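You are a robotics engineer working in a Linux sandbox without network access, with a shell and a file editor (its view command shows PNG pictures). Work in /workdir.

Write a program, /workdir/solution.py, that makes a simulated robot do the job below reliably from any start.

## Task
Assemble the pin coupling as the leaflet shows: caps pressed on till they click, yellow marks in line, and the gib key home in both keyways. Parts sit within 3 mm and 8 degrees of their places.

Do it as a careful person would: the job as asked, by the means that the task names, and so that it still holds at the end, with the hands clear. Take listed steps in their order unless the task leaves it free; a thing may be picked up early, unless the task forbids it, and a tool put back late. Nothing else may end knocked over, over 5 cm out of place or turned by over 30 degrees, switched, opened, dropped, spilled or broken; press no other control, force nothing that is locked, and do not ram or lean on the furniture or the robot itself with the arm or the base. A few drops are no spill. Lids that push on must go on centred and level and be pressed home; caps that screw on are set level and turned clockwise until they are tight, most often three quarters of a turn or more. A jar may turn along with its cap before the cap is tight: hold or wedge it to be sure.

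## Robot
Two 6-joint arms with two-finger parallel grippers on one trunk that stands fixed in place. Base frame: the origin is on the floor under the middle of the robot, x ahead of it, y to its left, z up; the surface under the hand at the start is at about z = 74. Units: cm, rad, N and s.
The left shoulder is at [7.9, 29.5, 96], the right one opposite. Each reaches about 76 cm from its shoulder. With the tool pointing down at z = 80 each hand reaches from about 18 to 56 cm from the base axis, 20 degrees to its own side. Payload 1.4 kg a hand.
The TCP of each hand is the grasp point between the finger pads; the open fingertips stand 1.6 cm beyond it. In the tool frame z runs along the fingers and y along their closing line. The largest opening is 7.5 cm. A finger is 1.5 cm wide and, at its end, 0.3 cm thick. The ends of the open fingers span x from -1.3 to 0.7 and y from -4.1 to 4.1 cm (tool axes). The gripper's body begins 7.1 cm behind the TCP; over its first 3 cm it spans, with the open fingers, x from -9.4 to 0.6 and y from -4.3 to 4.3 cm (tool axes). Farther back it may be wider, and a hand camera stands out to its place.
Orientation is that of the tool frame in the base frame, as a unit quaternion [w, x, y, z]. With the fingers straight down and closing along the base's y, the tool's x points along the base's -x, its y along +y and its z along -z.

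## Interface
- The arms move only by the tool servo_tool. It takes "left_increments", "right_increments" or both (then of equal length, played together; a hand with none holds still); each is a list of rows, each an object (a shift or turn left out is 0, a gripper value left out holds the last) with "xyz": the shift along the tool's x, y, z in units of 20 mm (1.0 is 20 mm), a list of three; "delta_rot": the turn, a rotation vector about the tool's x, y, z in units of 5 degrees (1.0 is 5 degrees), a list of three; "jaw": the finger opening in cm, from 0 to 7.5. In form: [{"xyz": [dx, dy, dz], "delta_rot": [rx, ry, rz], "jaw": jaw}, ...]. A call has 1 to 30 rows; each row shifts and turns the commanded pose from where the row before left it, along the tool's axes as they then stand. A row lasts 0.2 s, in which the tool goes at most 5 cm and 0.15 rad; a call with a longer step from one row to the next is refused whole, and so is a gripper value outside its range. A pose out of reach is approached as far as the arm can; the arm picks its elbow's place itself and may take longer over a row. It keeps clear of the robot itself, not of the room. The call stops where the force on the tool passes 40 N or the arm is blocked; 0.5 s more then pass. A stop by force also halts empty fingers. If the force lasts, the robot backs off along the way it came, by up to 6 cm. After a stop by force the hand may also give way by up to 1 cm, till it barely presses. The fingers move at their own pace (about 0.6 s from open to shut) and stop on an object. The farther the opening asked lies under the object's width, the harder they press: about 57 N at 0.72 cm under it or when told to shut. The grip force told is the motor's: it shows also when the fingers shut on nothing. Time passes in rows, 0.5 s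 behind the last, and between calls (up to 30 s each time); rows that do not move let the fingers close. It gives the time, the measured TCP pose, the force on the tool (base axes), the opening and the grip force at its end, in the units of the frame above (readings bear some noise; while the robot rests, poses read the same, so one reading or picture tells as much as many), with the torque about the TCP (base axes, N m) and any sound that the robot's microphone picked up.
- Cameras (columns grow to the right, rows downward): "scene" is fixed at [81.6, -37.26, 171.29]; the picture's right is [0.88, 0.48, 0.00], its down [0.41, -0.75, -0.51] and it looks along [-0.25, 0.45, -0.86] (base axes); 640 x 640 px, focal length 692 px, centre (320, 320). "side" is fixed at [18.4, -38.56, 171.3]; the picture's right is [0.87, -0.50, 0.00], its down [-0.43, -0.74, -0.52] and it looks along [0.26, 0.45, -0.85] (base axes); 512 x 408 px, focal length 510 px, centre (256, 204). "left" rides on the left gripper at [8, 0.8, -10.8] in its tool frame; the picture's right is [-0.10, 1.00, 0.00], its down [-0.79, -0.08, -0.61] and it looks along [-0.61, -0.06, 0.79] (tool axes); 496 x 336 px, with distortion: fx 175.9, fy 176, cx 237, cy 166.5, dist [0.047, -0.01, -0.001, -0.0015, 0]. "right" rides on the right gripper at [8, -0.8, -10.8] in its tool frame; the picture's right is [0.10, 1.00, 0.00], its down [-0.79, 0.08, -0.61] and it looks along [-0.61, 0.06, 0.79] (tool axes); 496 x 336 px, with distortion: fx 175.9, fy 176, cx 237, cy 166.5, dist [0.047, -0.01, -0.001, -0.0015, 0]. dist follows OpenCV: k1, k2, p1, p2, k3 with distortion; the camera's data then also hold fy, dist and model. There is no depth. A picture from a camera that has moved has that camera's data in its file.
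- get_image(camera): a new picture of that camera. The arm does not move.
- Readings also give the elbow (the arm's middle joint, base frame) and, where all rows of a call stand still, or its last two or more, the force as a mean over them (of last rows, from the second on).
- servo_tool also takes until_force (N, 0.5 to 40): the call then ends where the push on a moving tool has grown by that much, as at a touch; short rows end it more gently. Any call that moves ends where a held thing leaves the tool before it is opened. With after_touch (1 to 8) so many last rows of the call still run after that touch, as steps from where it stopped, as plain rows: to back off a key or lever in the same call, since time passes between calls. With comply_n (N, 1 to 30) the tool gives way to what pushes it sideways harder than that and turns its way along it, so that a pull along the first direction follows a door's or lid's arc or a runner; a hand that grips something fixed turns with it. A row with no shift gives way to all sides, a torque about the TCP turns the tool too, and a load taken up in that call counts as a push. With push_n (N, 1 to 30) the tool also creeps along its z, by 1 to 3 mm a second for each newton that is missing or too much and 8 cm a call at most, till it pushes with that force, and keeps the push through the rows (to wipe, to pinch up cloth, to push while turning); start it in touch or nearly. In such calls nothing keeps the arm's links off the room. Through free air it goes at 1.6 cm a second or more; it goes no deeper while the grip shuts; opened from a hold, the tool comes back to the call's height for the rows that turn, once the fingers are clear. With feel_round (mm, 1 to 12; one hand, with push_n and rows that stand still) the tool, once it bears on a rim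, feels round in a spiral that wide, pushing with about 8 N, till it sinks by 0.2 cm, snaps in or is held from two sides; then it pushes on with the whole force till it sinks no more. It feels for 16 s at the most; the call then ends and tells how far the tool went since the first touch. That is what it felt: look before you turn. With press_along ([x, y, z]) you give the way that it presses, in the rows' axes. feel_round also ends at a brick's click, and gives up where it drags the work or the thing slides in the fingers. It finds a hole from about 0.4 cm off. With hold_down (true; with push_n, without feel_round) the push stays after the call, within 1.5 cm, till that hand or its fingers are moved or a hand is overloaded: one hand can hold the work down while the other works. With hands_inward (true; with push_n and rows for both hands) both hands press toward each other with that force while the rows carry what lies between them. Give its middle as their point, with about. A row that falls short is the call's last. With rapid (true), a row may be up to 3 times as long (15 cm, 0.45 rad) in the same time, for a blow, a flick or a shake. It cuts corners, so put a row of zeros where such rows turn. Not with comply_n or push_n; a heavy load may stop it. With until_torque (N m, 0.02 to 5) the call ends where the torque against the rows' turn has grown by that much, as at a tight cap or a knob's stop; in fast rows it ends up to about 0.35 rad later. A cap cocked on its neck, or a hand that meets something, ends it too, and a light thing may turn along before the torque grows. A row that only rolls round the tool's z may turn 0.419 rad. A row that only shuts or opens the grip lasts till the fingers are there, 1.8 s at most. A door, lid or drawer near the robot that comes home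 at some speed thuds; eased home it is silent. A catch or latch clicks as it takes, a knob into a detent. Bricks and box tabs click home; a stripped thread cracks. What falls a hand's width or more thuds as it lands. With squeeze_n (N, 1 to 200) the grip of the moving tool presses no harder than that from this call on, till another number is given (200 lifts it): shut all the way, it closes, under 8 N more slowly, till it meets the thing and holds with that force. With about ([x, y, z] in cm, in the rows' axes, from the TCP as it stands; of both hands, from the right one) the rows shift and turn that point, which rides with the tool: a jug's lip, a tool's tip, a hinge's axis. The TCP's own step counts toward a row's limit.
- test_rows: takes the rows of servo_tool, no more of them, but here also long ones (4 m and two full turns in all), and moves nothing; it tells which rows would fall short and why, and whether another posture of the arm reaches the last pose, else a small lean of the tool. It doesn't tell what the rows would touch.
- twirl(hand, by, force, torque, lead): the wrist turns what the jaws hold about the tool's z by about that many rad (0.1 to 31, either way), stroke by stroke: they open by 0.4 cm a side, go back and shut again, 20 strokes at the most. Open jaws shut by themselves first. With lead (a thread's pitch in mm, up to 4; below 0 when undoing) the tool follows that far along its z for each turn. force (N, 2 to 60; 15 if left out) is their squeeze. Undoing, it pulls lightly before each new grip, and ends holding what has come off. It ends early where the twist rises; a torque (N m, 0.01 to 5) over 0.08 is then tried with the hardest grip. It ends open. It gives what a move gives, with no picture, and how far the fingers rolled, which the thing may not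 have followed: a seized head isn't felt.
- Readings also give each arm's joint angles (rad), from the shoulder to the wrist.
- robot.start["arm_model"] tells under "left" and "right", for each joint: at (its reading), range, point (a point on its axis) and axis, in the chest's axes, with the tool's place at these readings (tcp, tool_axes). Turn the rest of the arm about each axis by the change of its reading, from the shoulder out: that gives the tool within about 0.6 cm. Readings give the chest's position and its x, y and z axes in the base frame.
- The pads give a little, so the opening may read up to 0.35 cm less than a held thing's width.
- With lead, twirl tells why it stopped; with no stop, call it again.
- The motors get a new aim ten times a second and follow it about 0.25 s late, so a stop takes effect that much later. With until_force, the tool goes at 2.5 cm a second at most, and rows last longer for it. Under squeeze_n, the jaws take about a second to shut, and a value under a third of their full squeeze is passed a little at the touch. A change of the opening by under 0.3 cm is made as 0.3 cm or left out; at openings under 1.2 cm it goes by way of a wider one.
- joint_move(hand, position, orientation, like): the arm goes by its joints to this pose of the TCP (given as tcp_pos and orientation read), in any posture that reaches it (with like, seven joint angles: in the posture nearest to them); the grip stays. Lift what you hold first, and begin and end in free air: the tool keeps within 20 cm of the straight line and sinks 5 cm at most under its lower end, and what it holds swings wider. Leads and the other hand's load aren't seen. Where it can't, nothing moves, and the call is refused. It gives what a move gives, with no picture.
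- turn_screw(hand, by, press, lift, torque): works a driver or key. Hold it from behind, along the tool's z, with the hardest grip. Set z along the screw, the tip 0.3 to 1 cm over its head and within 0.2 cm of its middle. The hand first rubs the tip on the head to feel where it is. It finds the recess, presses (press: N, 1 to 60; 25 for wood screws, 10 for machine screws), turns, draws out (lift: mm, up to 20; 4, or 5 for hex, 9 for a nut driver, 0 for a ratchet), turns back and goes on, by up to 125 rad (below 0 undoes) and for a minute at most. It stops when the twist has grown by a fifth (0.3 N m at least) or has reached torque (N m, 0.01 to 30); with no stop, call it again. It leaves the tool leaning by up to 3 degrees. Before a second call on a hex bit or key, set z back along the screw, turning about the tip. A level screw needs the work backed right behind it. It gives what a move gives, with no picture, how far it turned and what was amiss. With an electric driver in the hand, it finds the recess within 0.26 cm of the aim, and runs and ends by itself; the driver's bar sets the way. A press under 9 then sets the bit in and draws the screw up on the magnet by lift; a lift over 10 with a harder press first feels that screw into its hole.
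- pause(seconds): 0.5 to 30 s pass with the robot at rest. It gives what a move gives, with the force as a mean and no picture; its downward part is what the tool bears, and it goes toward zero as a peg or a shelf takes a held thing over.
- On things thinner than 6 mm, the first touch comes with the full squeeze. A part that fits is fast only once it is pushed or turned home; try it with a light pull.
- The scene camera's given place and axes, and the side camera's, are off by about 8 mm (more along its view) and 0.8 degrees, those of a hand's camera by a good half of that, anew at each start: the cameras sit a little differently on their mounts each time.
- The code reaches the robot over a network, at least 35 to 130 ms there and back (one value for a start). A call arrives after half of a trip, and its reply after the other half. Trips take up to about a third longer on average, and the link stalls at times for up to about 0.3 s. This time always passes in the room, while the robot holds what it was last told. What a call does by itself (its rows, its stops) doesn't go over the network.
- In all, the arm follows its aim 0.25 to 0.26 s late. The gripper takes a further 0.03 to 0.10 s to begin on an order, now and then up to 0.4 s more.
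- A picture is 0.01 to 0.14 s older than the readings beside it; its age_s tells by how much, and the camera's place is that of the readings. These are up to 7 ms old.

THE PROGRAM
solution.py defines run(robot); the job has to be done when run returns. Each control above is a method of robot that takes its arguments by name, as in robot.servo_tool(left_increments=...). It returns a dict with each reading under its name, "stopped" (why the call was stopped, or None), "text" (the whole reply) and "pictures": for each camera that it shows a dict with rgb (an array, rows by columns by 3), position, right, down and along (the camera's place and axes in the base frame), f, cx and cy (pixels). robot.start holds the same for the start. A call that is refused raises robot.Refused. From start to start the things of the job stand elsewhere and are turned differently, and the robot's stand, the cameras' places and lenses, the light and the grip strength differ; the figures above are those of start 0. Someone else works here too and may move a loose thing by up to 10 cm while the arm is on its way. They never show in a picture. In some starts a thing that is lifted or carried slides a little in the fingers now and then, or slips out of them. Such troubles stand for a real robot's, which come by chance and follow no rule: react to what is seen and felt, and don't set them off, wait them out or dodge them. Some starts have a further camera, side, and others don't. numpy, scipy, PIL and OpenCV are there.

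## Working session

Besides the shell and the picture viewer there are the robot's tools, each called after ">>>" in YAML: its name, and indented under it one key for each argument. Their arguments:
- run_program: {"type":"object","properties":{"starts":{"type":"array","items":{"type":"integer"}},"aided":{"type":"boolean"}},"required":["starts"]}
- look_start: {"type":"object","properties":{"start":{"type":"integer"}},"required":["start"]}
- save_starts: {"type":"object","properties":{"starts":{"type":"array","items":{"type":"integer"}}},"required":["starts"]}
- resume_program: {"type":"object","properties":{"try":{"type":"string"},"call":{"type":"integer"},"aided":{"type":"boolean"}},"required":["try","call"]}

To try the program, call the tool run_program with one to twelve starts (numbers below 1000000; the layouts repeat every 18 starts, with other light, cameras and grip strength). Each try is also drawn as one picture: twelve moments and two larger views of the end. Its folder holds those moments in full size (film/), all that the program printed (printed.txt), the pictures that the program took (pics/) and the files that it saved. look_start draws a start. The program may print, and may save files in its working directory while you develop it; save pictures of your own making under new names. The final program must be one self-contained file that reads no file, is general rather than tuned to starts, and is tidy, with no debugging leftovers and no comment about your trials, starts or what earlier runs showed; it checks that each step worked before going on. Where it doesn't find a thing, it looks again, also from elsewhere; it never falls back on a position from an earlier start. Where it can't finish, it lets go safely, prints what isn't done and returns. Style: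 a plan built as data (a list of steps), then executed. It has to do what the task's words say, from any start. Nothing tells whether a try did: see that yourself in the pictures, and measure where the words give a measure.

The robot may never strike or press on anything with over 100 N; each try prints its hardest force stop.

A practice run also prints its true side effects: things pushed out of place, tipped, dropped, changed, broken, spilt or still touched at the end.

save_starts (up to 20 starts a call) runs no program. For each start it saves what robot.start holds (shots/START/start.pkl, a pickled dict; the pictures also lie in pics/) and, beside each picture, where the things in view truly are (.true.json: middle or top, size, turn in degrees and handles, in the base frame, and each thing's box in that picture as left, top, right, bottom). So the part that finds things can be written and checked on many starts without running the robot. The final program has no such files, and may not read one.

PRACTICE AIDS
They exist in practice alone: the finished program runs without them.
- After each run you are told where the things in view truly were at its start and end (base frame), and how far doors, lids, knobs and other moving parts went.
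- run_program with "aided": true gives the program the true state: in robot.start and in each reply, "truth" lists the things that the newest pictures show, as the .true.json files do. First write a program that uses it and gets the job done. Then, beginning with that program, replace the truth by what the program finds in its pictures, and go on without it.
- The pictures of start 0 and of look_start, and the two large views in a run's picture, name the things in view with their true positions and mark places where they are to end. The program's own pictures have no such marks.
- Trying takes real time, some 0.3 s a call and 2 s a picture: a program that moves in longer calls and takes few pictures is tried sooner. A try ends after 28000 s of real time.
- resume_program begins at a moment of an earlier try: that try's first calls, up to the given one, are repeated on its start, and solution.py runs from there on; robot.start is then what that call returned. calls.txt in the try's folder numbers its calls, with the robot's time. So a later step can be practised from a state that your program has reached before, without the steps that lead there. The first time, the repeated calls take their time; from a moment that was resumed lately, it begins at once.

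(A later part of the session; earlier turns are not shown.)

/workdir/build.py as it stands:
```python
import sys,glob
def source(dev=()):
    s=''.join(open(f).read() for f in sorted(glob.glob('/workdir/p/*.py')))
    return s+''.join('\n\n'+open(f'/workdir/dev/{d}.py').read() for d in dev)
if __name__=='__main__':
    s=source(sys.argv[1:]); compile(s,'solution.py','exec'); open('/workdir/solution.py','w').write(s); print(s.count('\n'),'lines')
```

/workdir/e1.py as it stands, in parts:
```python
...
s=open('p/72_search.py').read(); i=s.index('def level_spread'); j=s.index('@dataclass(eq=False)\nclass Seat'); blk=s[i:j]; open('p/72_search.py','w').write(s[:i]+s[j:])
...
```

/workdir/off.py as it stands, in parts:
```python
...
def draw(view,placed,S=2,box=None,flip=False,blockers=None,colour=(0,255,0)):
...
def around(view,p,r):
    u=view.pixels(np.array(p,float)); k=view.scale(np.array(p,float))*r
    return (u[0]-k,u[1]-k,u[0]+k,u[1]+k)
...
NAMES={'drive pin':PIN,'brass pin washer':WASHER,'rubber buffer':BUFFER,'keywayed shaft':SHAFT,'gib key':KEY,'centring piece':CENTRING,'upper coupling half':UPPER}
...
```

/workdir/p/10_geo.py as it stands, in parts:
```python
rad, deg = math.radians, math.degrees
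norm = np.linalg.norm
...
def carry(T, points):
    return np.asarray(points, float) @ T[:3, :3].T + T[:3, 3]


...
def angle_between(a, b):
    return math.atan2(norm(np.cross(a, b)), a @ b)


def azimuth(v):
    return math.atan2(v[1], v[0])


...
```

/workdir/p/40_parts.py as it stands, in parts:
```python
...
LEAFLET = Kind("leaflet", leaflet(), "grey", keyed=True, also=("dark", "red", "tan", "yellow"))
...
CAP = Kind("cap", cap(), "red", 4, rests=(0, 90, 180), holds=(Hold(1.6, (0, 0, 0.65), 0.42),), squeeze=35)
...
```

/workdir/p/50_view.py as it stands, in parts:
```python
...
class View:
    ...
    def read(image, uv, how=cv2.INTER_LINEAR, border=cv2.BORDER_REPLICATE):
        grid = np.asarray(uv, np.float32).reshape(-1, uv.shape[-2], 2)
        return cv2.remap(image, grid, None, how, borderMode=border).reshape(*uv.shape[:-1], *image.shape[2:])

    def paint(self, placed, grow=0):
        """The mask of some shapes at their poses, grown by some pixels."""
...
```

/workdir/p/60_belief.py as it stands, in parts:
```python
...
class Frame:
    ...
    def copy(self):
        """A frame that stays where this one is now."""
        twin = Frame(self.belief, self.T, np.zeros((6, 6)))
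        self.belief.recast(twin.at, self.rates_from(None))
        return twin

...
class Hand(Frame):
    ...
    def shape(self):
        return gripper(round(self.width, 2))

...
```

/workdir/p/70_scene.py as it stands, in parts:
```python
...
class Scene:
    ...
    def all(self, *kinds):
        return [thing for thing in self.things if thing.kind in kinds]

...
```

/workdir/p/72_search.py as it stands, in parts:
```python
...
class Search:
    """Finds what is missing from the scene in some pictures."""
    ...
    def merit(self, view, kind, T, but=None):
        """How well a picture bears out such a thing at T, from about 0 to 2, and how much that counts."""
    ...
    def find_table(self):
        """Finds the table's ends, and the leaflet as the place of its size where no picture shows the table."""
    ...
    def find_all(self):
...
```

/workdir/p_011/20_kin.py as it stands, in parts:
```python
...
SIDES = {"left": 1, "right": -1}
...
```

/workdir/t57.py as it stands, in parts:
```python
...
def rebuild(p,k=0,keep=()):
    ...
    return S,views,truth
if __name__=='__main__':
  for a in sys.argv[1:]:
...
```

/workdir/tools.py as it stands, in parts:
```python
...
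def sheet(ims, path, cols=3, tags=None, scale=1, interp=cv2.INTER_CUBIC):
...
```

```bash
cd /workdir; sed -i "s#glob.glob('/workdir/p/\*.py')#glob.glob('/workdir/'+os.environ.get('PDIR','p')+'/*.py')#; s/^import sys,glob/import sys,glob,os/" build.py; (PDIR=p_011 python3 t57.py 011_start{55,59,60} > v/o1.txt 2>&1 &  PDIR=p_011 python3 t57.py 011_start{61,64,69} > v/o2.txt 2>&1; wait); cat v/o1.txt v/o2.txt | cut -c1-330; for r in 59 60 61 64 69; do grep -m1 SEARCHED runs/011_start$r/log.txt | tr -d "'" | cut -c1-620; done
```

```text
011_start55 12 10 s worst 0.78 lack {'shaft': -2} ['yaw gib key 7'] low [('shaft', 1.25), ('pin', 1.1), ('shaft', 1.17), ('pin', 1.12)]
011_start59 12 17 s worst 0.17 lack {'washer rack': -1, 'shaft': -5, 'pin': 1, 'cap': -1, 'gib key': 1} ['miss washer [36.69 28.13 76.2 ] tilt 0', 'miss centring piece [27.5   5.73 75.1 ] tilt 0', 'no gib key', 'miss pin [20.39 20.83 76.2 ] tilt 0'] low [('washer rack', 1.14), ('washer', 1.27), ('pin', 1.08), ('pin', 1.16)]
011_start60 12 14 s worst 0.23 lack {'shaft': -5, 'centring piece': -2} ['yaw gib key -10'] low [('pin', 1.04), ('pin', 1.25), ('centring piece', 1.14)]
011_start61 12 10 s worst 0.40 lack {} ['tilt centring piece 30 vs 0', 'yaw gib key 17'] low [('gib key', 1.26)]
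011_start64 12 9 s worst 0.22 lack {'washer': 4} ['no washer', 'no washer', 'no washer', 'no washer', 'yaw gib key -5'] low [('pin', 1.27), ('pin', 1.28)]
011_start69 12 24 s worst 0.40 lack {'shaft': -5, 'centring piece': -9, 'gib key': 1} ['no gib key'] low [('pin', 1.0), ('centring piece', 1.14), ('centring piece', 1.29), ('centring piece', 1.3), ('centring piece', 1.12), ('centring piece', 1.03), ('centring piece', 1.14), ('shaft', 1.18)]
[25 32s] SEARCHED [(lower , [40, -6], 1.8), (upper , [31, -22], 1.5), (leafle, [60, -12], 1.7), (pin ra, [26, 21], 1.6), (washer, [27, 14], 1.1), (key ra, [44, 21], 1.8), (washer, [36, 21], 1.8), (washer, [37, 14], 1.4), (washer, [36, 19], 1.4), (washer, [36, 23], 1.3), (washer, [36, 28], 1.5), (gib ke, [44, 14], 1.3), (buffer, [20, -42], 1.8), (cap, [51, -33], 1.7), (buffer, [42, -32], 1.8), (cap, [36, -33], 1.9), (cap, [42, -16], 1.8), (buffer, [28, -11], 1.9), (cap, [54, -9], 1.7), (buffer, [20, -3], 1.9), (pin, [33, 6], 1.3), (shaft, [73, -32], 1.4), (shaft, [71, -32], 1.2), (shaft, [69, -33], 1.5), (pin, [53
[24 34s] SEARCHED [(lower , [55, -1], 1.6), (upper , [60, -17], 1.7), (leafle, [76, 1], 1.7), (pin ra, [42, 26], 1.8), (key ra, [62, 31], 1.6), (key ra, [52, 18], 1.2), (gib ke, [63, 25], 1.4), (buffer, [41, -37], 1.9), (cap, [55, -39], 1.9), (buffer, [54, -27], 1.9), (buffer, [46, -26], 1.9), (cap, [54, -35], 1.9), (cap, [63, -27], 1.8), (buffer, [38, -12], 1.9), (centri, [50, 39], 1.4), (cap, [45, -5], 1.9), (pin, [69, 10], 1.0), (pin, [39, -6], 1.4), (pin, [42, 10], 1.3), (shaft, [51, 45], 1.5), (centri, [62, 41], 1.3), (centri, [59, 40], 1.5), (shaft, [77, 5], 1.5), (pin, [49, 31], 1.3)]
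[25 34s] SEARCHED [(lower , [50, -12], 1.7), (upper , [53, -51], 1.5), (leafle, [75, -15], 1.7), (pin ra, [37, 16], 1.9), (key ra, [66, 3], 1.8), (washer, [48, 18], 1.8), (washer, [49, 10], 1.5), (washer, [49, 16], 1.5), (washer, [48, 20], 1.7), (washer, [48, 25], 1.6), (gib ke, [67, -3], 1.3), (cap, [61, -40], 1.9), (cap, [51, -37], 1.8), (buffer, [30, -37], 1.8), (cap, [50, -29], 1.9), (cap, [66, -17], 1.6), (buffer, [36, -20], 1.9), (buffer, [40, -14], 1.9), (shaft, [60, -14], 1.5), (pin, [55, 27], 1.4), (pin, [42, 23], 1.5), (buffer, [49, -1], 1.9), (pin, [33, 26], 1.5), (pin, [51, 4], 1.5), (centri, [66, 24]
[25 32s] SEARCHED [(lower , [51, -2], 1.7), (upper , [63, -16], 1.6), (leafle, [73, 7], 1.7), (key ra, [63, 23], 1.6), (pin ra, [38, 26], 1.8), (washer, [45, 29], 1.5), (washer, [45, 27], 1.4), (washer, [45, 22], 1.5), (gib ke, [66, 17], 1.3), (buffer, [45, -43], 1.9), (cap, [42, -23], 1.8), (cap, [71, -28], 1.8), (buffer, [49, -21], 1.8), (cap, [34, -23], 1.9), (pin, [47, -1], 1.0), (buffer, [66, 8], 1.8), (centri, [61, 19], 1.7), (pin, [57, 39], 1.3), (pin, [50, 8], 1.4), (shaft, [53, 32], 1.4), (cap, [38, -1], 1.8), (pin, [31, 21], 1.5), (buffer, [40, 4], 1.8), (pin, [36, 7], 1.3)]
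[25 32s] SEARCHED [(lower , [51, -3], 1.7), (upper , [52, -30], 1.5), (leafle, [72, -12], 1.7), (key ra, [65, 22], 1.8), (washer, [47, 29], 1.9), (pin ra, [39, 25], 1.7), (washer, [47, 22], 1.3), (washer, [47, 26], 1.3), (washer, [47, 31], 1.3), (washer, [47, 36], 1.3), (gib ke, [68, 17], 1.4), (centri, [33, 31], 1.7), (buffer, [35, -29], 1.9), (cap, [35, -33], 2.0), (cap, [58, -22], 1.8), (cap, [31, -30], 1.9), (buffer, [54, -21], 1.9), (buffer, [52, -15], 1.9), (shaft, [54, 35], 1.6), (pin, [55, 7], 1.3), (pin, [37, 38], 1.3), (shaft, [76, -34], 1.5), (shaft, [83, -34], 1.6), (shaft, [89, -35], 1.7), (pin, [72,
```

```bash
cd /workdir; cat > t58.py <<'E'
"false and weak finds of searches, as crops"
exec(open('/workdir/t57.py').read().split("if __name__")[0])
ims=[];tags=[]; ad=Search.admit
for a in sys.argv[1:]:
    run,k,*keep=(a+':0' if ':' not in a else a).split(':'); S,views,truth=rebuild('runs/'+run,int(k),keep); found=[]
    def adm(self,kind,T,spread,merit,source=None):
        t=ad(self,kind,T,spread,merit,source); found.append((t,t.T.copy(),merit,source,[self.merit(v,kind,v.seen[t].seen if t in v.seen else t.T,t) for v in views])); return t
    Search.admit=adm; Search(S,views).find_all()
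    for t,T,m,src,ms in found:
        c=carry(T,t.kind.shape.middle)
        if t.kind.holds and any(NAMES.get(x['name'],CAP) is t.kind and norm(c-x['centre'])<3.2 for x in truth): continue
        if not t.kind.holds and (m>1.5 or t.kind is LEAFLET): continue
        v=src or views[int(np.argmax([w for _,w in ms]))]
        print(a[-2:],t.kind.name,c.round(),'tilt',round(deg(angle_between(T[:3,2],Z))),round(m,2),'src',views.index(v),[(i,round(float(x),1),round(float(w),2)) for i,(x,w) in enumerate(ms) if w>.02])
        ims.append(draw(v,[(t.kind.shape,T)],200,around(v,c,t.kind.shape.radius+4),flip=v.snap['camera'] in SIDES)); tags.append(f"{a[-2:]} {t.kind.name[:8]} {m:.2f}")
sheet(ims[:40],'v/a.png',8,tags[:40])
E
python3 t58.py 011_start{59,60,61,64,69} | cut -c1-200
```

```text
59 washer rack [27. 13. 75.] tilt 0 1.05 src 0 [(0, 1.0, 0.42), (1, 1.0, 0.08), (3, 1.0, 0.48), (6, 0.8, 0.1), (7, 0.9, 0.3), (8, 0.9, 0.18)]
59 cap [ 51. -33.  75.] tilt 0 1.64 src 0 [(0, 1.9, 1.92), (1, 1.6, 0.3), (2, 1.5, 0.32), (4, 1.6, 0.42), (9, 1.7, 1.24), (10, 0.7, 1.38), (11, 1.4, 0.68)]
59 cap [ 42. -16.  75.] tilt 0 1.82 src 0 [(0, 1.9, 1.47), (1, 1.8, 0.34), (2, 1.8, 0.66), (7, 1.9, 1.69), (8, 1.8, 0.65), (9, 1.7, 1.91), (11, 1.8, 0.92)]
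59 cap [54. -9. 75.] tilt 0 1.68 src 0 [(0, 1.9, 1.23), (1, 1.7, 0.38), (2, 1.7, 0.44), (3, 1.6, 0.31), (4, 1.5, 0.54), (6, 0.6, 0.51), (7, 1.8, 0.69), (9, 1.8, 0.75)]
59 shaft [ 74. -32.  75.] tilt 91 1.27 src 0 [(0, 1.7, 0.4), (10, 0.1, 0.13), (11, 1.7, 0.08)]
59 shaft [ 70. -33.  75.] tilt 95 1.49 src 0 [(0, 1.7, 0.74)]
59 shaft [ 63. -30.  75.] tilt 88 1.56 src 0 [(0, 1.6, 1.18), (1, 1.5, 0.13), (2, 1.3, 0.24), (3, 1.3, 0.21), (4, 1.5, 0.22), (10, 1.7, 0.27)]
59 shaft [ 66. -33.  75.] tilt 93 1.5 src 0 [(0, 1.7, 0.75), (10, 0.6, 0.26), (11, 1.8, 0.14)]
59 centring piece [37. 30. 75.] tilt 36 1.02 src 5 [(0, 0.5, 0.09), (1, 0.7, 0.5), (3, 0.6, 0.6), (5, 1.3, 0.37), (6, 1.6, 0.4)]
59 cap [ 51. -33.  75.] tilt 0 1.76 src 10 [(9, 1.7, 1.03), (10, 1.7, 0.39), (11, 1.8, 0.16)]
59 pin [54. -8. 74.] tilt 110 1.02 src 0 [(1, 1.1, 0.25), (2, 0.4, 0.25), (3, 1.0, 0.13), (4, 0.9, 0.12), (7, 0.8, 0.42), (8, 1.1, 0.06), (9, 1.1, 0.7)]
59 pin [ 42. -16.  74.] tilt 111 1.01 src 8 [(0, 0.7, 0.6), (1, 1.1, 0.23), (2, 0.4, 0.07), (7, 1.1, 1.21), (8, 1.0, 0.46), (9, 1.2, 1.17), (11, 0.8, 0.34)]
60 cap [ 55. -39.  75.] tilt 0 1.92 src 0 [(0, 2.0, 4.0), (1, 1.9, 0.42), (2, 1.4, 0.41), (3, 1.4, 0.33), (8, 1.9, 0.94), (10, 2.0, 2.42), (11, 1.9, 0.75)]
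60 cap [ 54. -35.  75.] tilt 0 1.91 src 0 [(0, 2.0, 4.0), (1, 1.9, 0.43), (2, 1.7, 0.47), (3, 1.6, 0.36), (8, 1.9, 0.91), (10, 2.0, 0.54), (11, 1.9, 0.84)]
60 cap [ 63. -27.  75.] tilt 0 1.82 src 0 [(0, 2.0, 3.45), (1, 1.9, 0.43), (2, 1.7, 0.37), (3, 1.6, 0.29), (4, 1.7, 0.53), (8, 1.8, 0.5), (9, 1.8, 1.47), (10, 1.9, 1.45), (11, 1.8, 0.58)]
60 cap [45. -5. 75.] tilt 0 1.92 src 0 [(0, 1.9, 2.06), (1, 1.9, 0.5), (2, 2.0, 2.0), (3, 1.8, 0.78), (8, 1.9, 0.93)]
60 shaft [ 82. -20.  75.] tilt 90 1.36 src 0 [(0, 1.6, 0.61), (8, 1.6, 0.05), (9, 1.6, 0.1), (10, 1.4, 0.23)]
60 shaft [ 82. -20.  75.] tilt 80 1.31 src 0 [(8, 1.1, 0.2), (9, 1.3, 0.24), (10, 1.6, 0.52)]
60 shaft [ 83. -21.  75.] tilt 82 1.2 src 0 [(8, 1.5, 0.25), (9, 1.5, 0.14), (10, 1.6, 0.46)]
60 shaft [ 76. -20.  75.] tilt 93 1.53 src 0 [(0, 1.4, 2.04), (1, 0.6, 0.13), (7, 1.7, 0.41), (8, 1.5, 0.18), (9, 1.8, 0.22), (10, 1.6, 0.42), (11, 1.5, 0.13)]
60 shaft [77.  6. 75.] tilt 91 1.39 src 5 [(0, 1.9, 0.66), (1, 1.6, 0.23), (2, 1.6, 0.3), (4, 1.6, 0.25), (5, 1.6, 0.61), (7, 1.6, 0.21), (9, 1.8, 0.24), (11, 1.8, 0.21)]
60 shaft [ 87. -23.  75.] tilt 91 1.44 src 7 [(7, 1.7, 0.22), (9, -0.2, 0.02), (10, 1.6, 0.14)]
60 pin [45. -6. 74.] tilt 106 1.09 src 2 [(0, 0.9, 1.39), (1, 1.1, 0.34), (2, 1.1, 1.3), (3, 1.2, 0.51), (8, 1.0, 0.6)]
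61 cap [ 61. -40.  75.] tilt 0 1.85 src 0 [(0, 2.0, 1.06), (1, 1.8, 0.36), (2, 1.6, 0.26), (4, 1.6, 0.35), (9, 1.9, 1.29), (10, 1.9, 0.86), (11, 1.8, 0.54)]
61 cap [ 51. -37.  75.] tilt 0 1.89 src 0 [(0, 2.0, 1.07), (1, 1.8, 0.34), (4, 1.7, 0.5), (8, 1.8, 0.66), (10, 2.0, 1.83), (11, 1.9, 0.95)]
61 cap [ 50. -29.  75.] tilt 0 1.88 src 0 [(0, 1.9, 0.99), (1, 1.8, 0.36), (2, 1.7, 0.17), (4, 1.8, 0.67), (7, 2.0, 1.92), (8, 1.9, 0.7), (10, 2.0, 0.47), (11, 1.9, 1.33)]
61 cap [ 66. -17.  75.] tilt 0 1.57 src 0 [(0, 1.9, 0.84), (1, 1.8, 0.43), (2, -0.2, 0.47), (3, -0.1, 0.26), (4, 1.6, 0.45), (5, 1.8, 0.52), (6, 1.5, 0.32), (7, 1.8, 0.62), (9, 1.9, 0.82), (10, 1.9, 0
61 pin [39. 25. 76.] tilt 0 1.61 src 1 [(1, 0.4, 0.47), (3, 0.1, 0.45), (6, -0.1, 0.54), (7, 0.5, 0.2)]
64 pin rack [38. 21. 75.] tilt 0 1.41 src 1 [(1, 1.6, 0.55), (3, 1.5, 1.53), (6, 1.6, 1.17), (7, 1.3, 1.0), (8, 1.2, 0.62)]
64 washer rack [38. 27. 75.] tilt 0 1.42 src 1 [(3, 1.6, 0.71), (6, 1.5, 0.98), (7, 1.8, 0.22), (8, 1.8, 0.19)]
64 cap [ 42. -23.  75.] tilt 0 1.83 src 0 [(0, 1.9, 1.47), (1, 1.9, 0.65), (2, 1.8, 0.82), (3, 1.7, 0.49), (8, 1.7, 1.08), (11, 1.8, 1.58)]
64 cap [ 71. -27.  75.] tilt 0 1.82 src 0 [(0, 2.0, 1.46), (1, 1.9, 0.59), (2, 1.6, 0.28), (4, 1.7, 0.38), (7, 1.8, 0.16), (9, 1.8, 0.73), (10, 1.8, 0.67)]
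64 cap [ 34. -23.  75.] tilt 0 1.93 src 0 [(0, 2.0, 1.48), (1, 1.9, 0.68), (2, 1.9, 1.17), (3, 1.8, 0.6), (8, 2.0, 2.0)]
64 cap [38. -1. 75.] tilt 0 1.78 src 1 [(1, 1.9, 0.7), (2, 2.0, 1.21), (3, 1.9, 0.9), (7, 1.9, 0.57), (8, 1.8, 0.93)]
64 shaft [ 75. -14.  76.] tilt 75 1.43 src 7 [(0, 1.2, 0.75), (7, 1.6, 0.23), (8, 0.3, 0.1), (9, 1.2, 0.22), (10, 0.1, 0.4), (11, 0.6, 0.15)]
64 shaft [ 88. -15.  75.] tilt 90 1.35 src 7 [(0, 1.8, 0.4), (7, 1.7, 0.15), (8, 0.0, 0.1), (9, 0.8, 0.14), (10, 0.7, 0.25), (11, 0.5, 0.04)]
64 washer [51. -1. 79.] tilt 0 1.02 src 4 [(0, 0.4, 1.2), (1, 0.6, 0.81), (2, 0.6, 0.53), (3, 0.6, 0.02), (4, 0.5, 2.05), (7, 0.5, 1.53), (9, 0.4, 2.19)]
69 cap [ 35. -33.  75.] tilt 0 1.96 src 0 [(0, 2.0, 1.54), (1, 2.0, 1.72), (2, 1.7, 0.5), (8, 2.0, 2.48), (11, 2.0, 2.49)]
69 cap [ 58. -21.  75.] tilt 0 1.85 src 0 [(0, 2.0, 1.34), (1, 1.9, 1.05), (2, 1.7, 0.45), (3, 1.6, 0.28), (4, 1.7, 0.66), (7, 1.9, 1.44), (8, 1.6, 0.48), (9, 1.9, 1.44), (10, 1.9, 1.4), (11, 1.8, 0.6
69 cap [ 31. -30.  75.] tilt 0 1.92 src 0 [(0, 2.0, 1.49), (1, 2.0, 1.65), (2, 1.8, 0.88), (8, 2.0, 0.31)]
69 shaft [ 86. -34.  75.] tilt 86 1.47 src 0 [(0, 1.7, 0.83), (10, 1.4, 0.16), (11, 1.5, 0.09)]
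69 shaft [ 73. -33.  75.] tilt 96 1.48 src 0 [(0, 1.7, 0.99), (1, 1.4, 0.77), (9, 0.8, 0.25), (10, 1.6, 0.29), (11, 1.6, 0.12)]
69 shaft [ 76. -33.  75.] tilt 91 1.66 src 0 [(0, 1.7, 0.61), (1, 1.8, 0.34), (10, 1.8, 0.14)]
69 shaft [ 78. -33.  75.] tilt 91 1.61 src 0 [(0, 1.7, 0.59)]
69 shaft [74.  5. 75.] tilt 89 1.57 src 0 [(0, 1.7, 0.65), (1, 1.6, 0.49), (2, 1.5, 0.52), (3, 1.5, 0.18), (4, 1.6, 0.45), (5, 1.6, 0.54), (6, 1.6, 0.33), (7, 1.6, 0.15), (8, 1.6, 0.22), (9, 1.7, 0.39
69 cap [36. -3. 75.] tilt 0 1.74 src 1 [(1, 1.8, 0.88), (2, 1.8, 1.26), (3, 1.8, 0.97), (8, 1.9, 1.05)]
69 centring piece [47. 38. 75.] tilt 48 1.09 src 5 [(0, 1.0, 0.51), (3, 0.4, 0.28), (5, 1.4, 0.35), (6, 1.5, 0.3)]
69 centring piece [63. 30. 75.] tilt 54 1.43 src 5 [(0, 1.0, 0.46), (3, 0.2, 0.08), (4, 0.2, 0.25), (5, 1.5, 0.5), (8, 0.8, 0.03), (9, 1.0, 0.06)]
69 centring piece [66. 25. 76.] tilt 51 1.27 src 5 [(0, 0.9, 0.47), (1, -0.2, 0.02), (3, 0.4, 0.07), (4, 0.2, 0.3), (5, 1.3, 0.65), (7, 0.2, 0.08), (9, 0.3, 0.13)]
69 centring piece [67. 24. 75.] tilt 46 1.4 src 5 [(1, 0.3, 0.32), (4, 1.2, 0.76)]
69 centring piece [69. 21. 75.] tilt 64 1.06 src 5 [(5, 1.4, 0.11)]
69 centring piece [68. 22. 74.] tilt 72 1.11 src 5 [(5, 1.5, 0.04)]
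```

View /workdir/v/a.png

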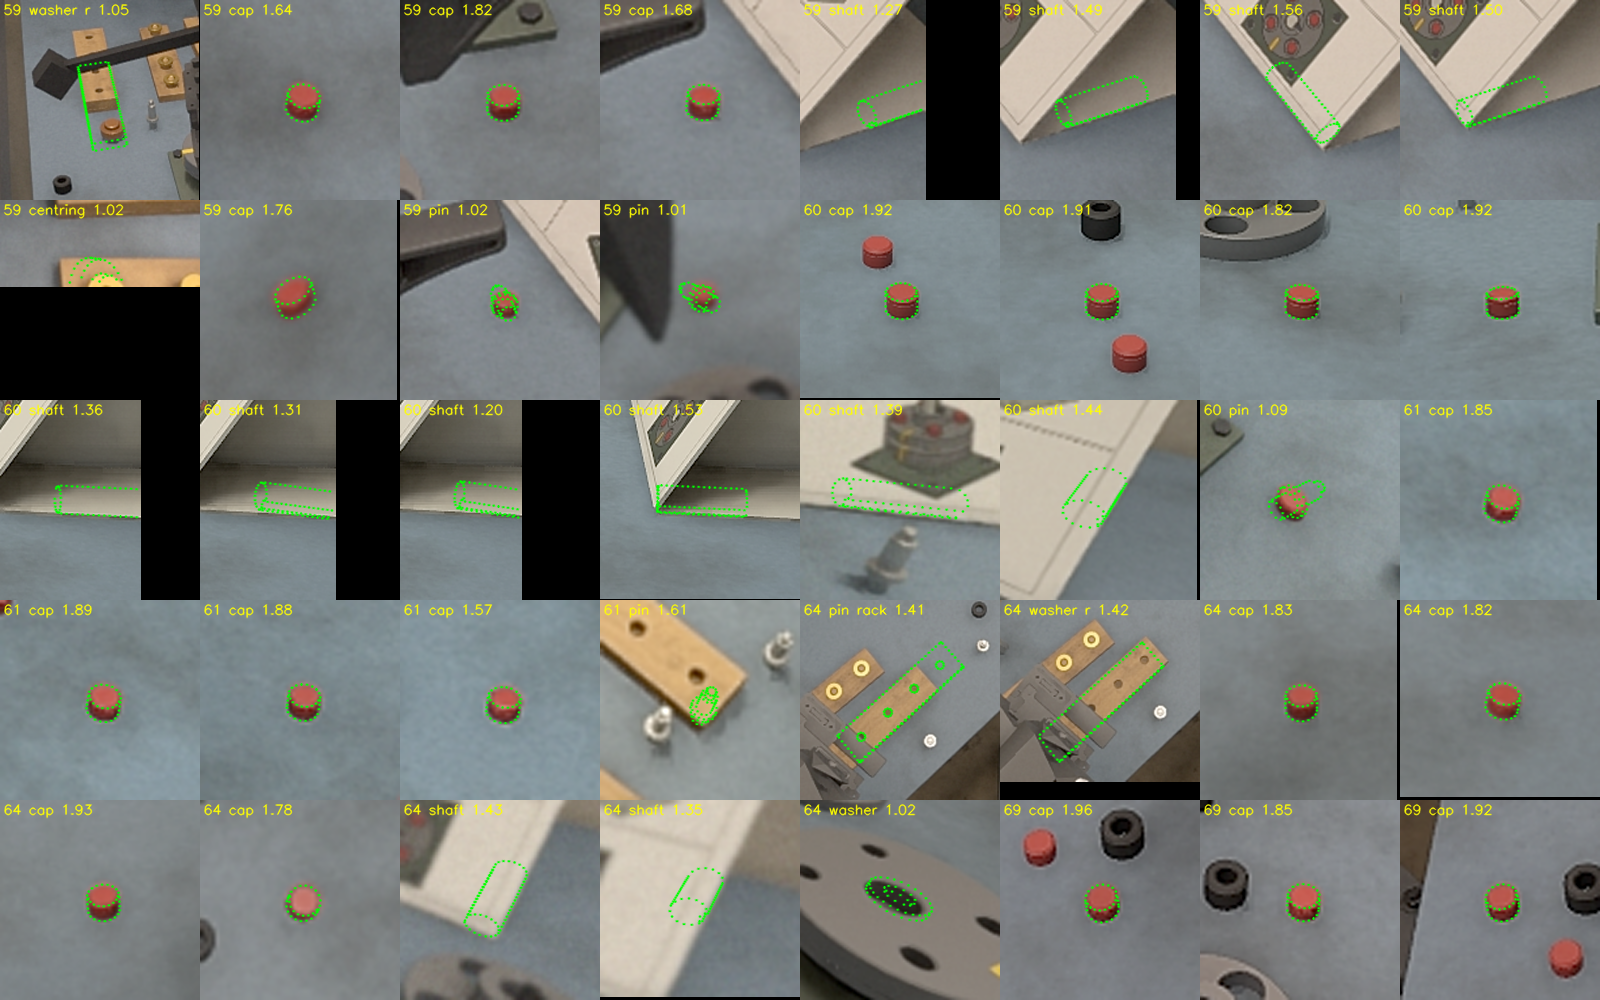

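```bash
cd /workdir; cat > t59.py <<'E'
exec(open('/workdir/t57.py').read().split("if __name__")[0])
ims=[];tags=[]
for a in sys.argv[1:]:
    S,views,truth=rebuild('runs/'+a); se=Search(S,views); se.find_table(); L=S.all(LEAFLET)[0]
    print(a,L.T[:3,3],round(deg(azimuth(L.T[:3,0]))),[(i,round(v.seen[L].rate,2)) for i,v in enumerate(views) if L in v.seen],[(t['name'],t['centre'],t['yaw'],t.get('size')) for s in views for t in s.snap['truth'] if 'leaf' in t['name']][:1])
    for v in (views[0],views[-3]):
        im=draw(v,[(LEAFLET.shape,L.T)],1); m=v.paint([(LEAFLET.shape,L.T)]); im=im.copy(); im[m^cv2.erode(m.astype(np.uint8),np.ones((3,3))).astype(bool)]=(255,0,0)
        ims.append(cv2.resize(im[::-1,::-1] if v.snap['camera'] in SIDES else im,(400,int(400*im.shape[0]/im.shape[1])),interpolation=cv2.INTER_AREA)); tags.append(a)
sheet(ims[::2]+ims[1::2],'v/a.png',4,tags[::2]*2)
E
python3 t59.py 011_start{59,60,64,69}
```

```text
011_start59 [ 59.85 -12.63  74.04] 6 [(0, np.float64(0.92)), (1, np.float64(0.7)), (2, np.float64(0.66)), (3, np.float64(0.92)), (4, np.float64(0.61)), (5, np.float64(0.97)), (6, np.float64(0.83)), (7, np.float64(0.94)), (8, np.float64(0.94)), (9, np.float64(0.89)), (10, np.float64(0.97)), (11, np.float64(0.96))] []
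011_start60 [76.1   2.18 74.04] -9 [(0, np.float64(0.98)), (1, np.float64(0.67)), (2, np.float64(0.54)), (3, np.float64(0.91)), (4, np.float64(0.57)), (5, np.float64(0.97)), (6, np.float64(0.94)), (7, np.float64(0.88)), (8, np.float64(0.69)), (9, np.float64(0.79)), (10, np.float64(0.84)), (11, np.float64(0.92))] []
011_start64 [73.2   7.37 74.04] -2 [(0, np.float64(0.98)), (1, np.float64(0.84)), (2, np.float64(0.79)), (3, np.float64(0.81)), (4, np.float64(0.64)), (5, np.float64(0.97)), (6, np.float64(0.85)), (7, np.float64(0.63)), (8, np.float64(0.76)), (9, np.float64(0.81)), (10, np.float64(0.95)), (11, np.float64(0.92))] []
011_start69 [ 71.97 -11.47  74.01] -5 [(1, np.float64(0.91)), (2, np.float64(0.48)), (3, np.float64(0.44)), (4, np.float64(0.42)), (5, np.float64(0.96)), (6, np.float64(0.64)), (8, np.float64(0.95)), (9, np.float64(0.82)), (10, np.float64(0.81)), (11, np.float64(0.84))] []
```

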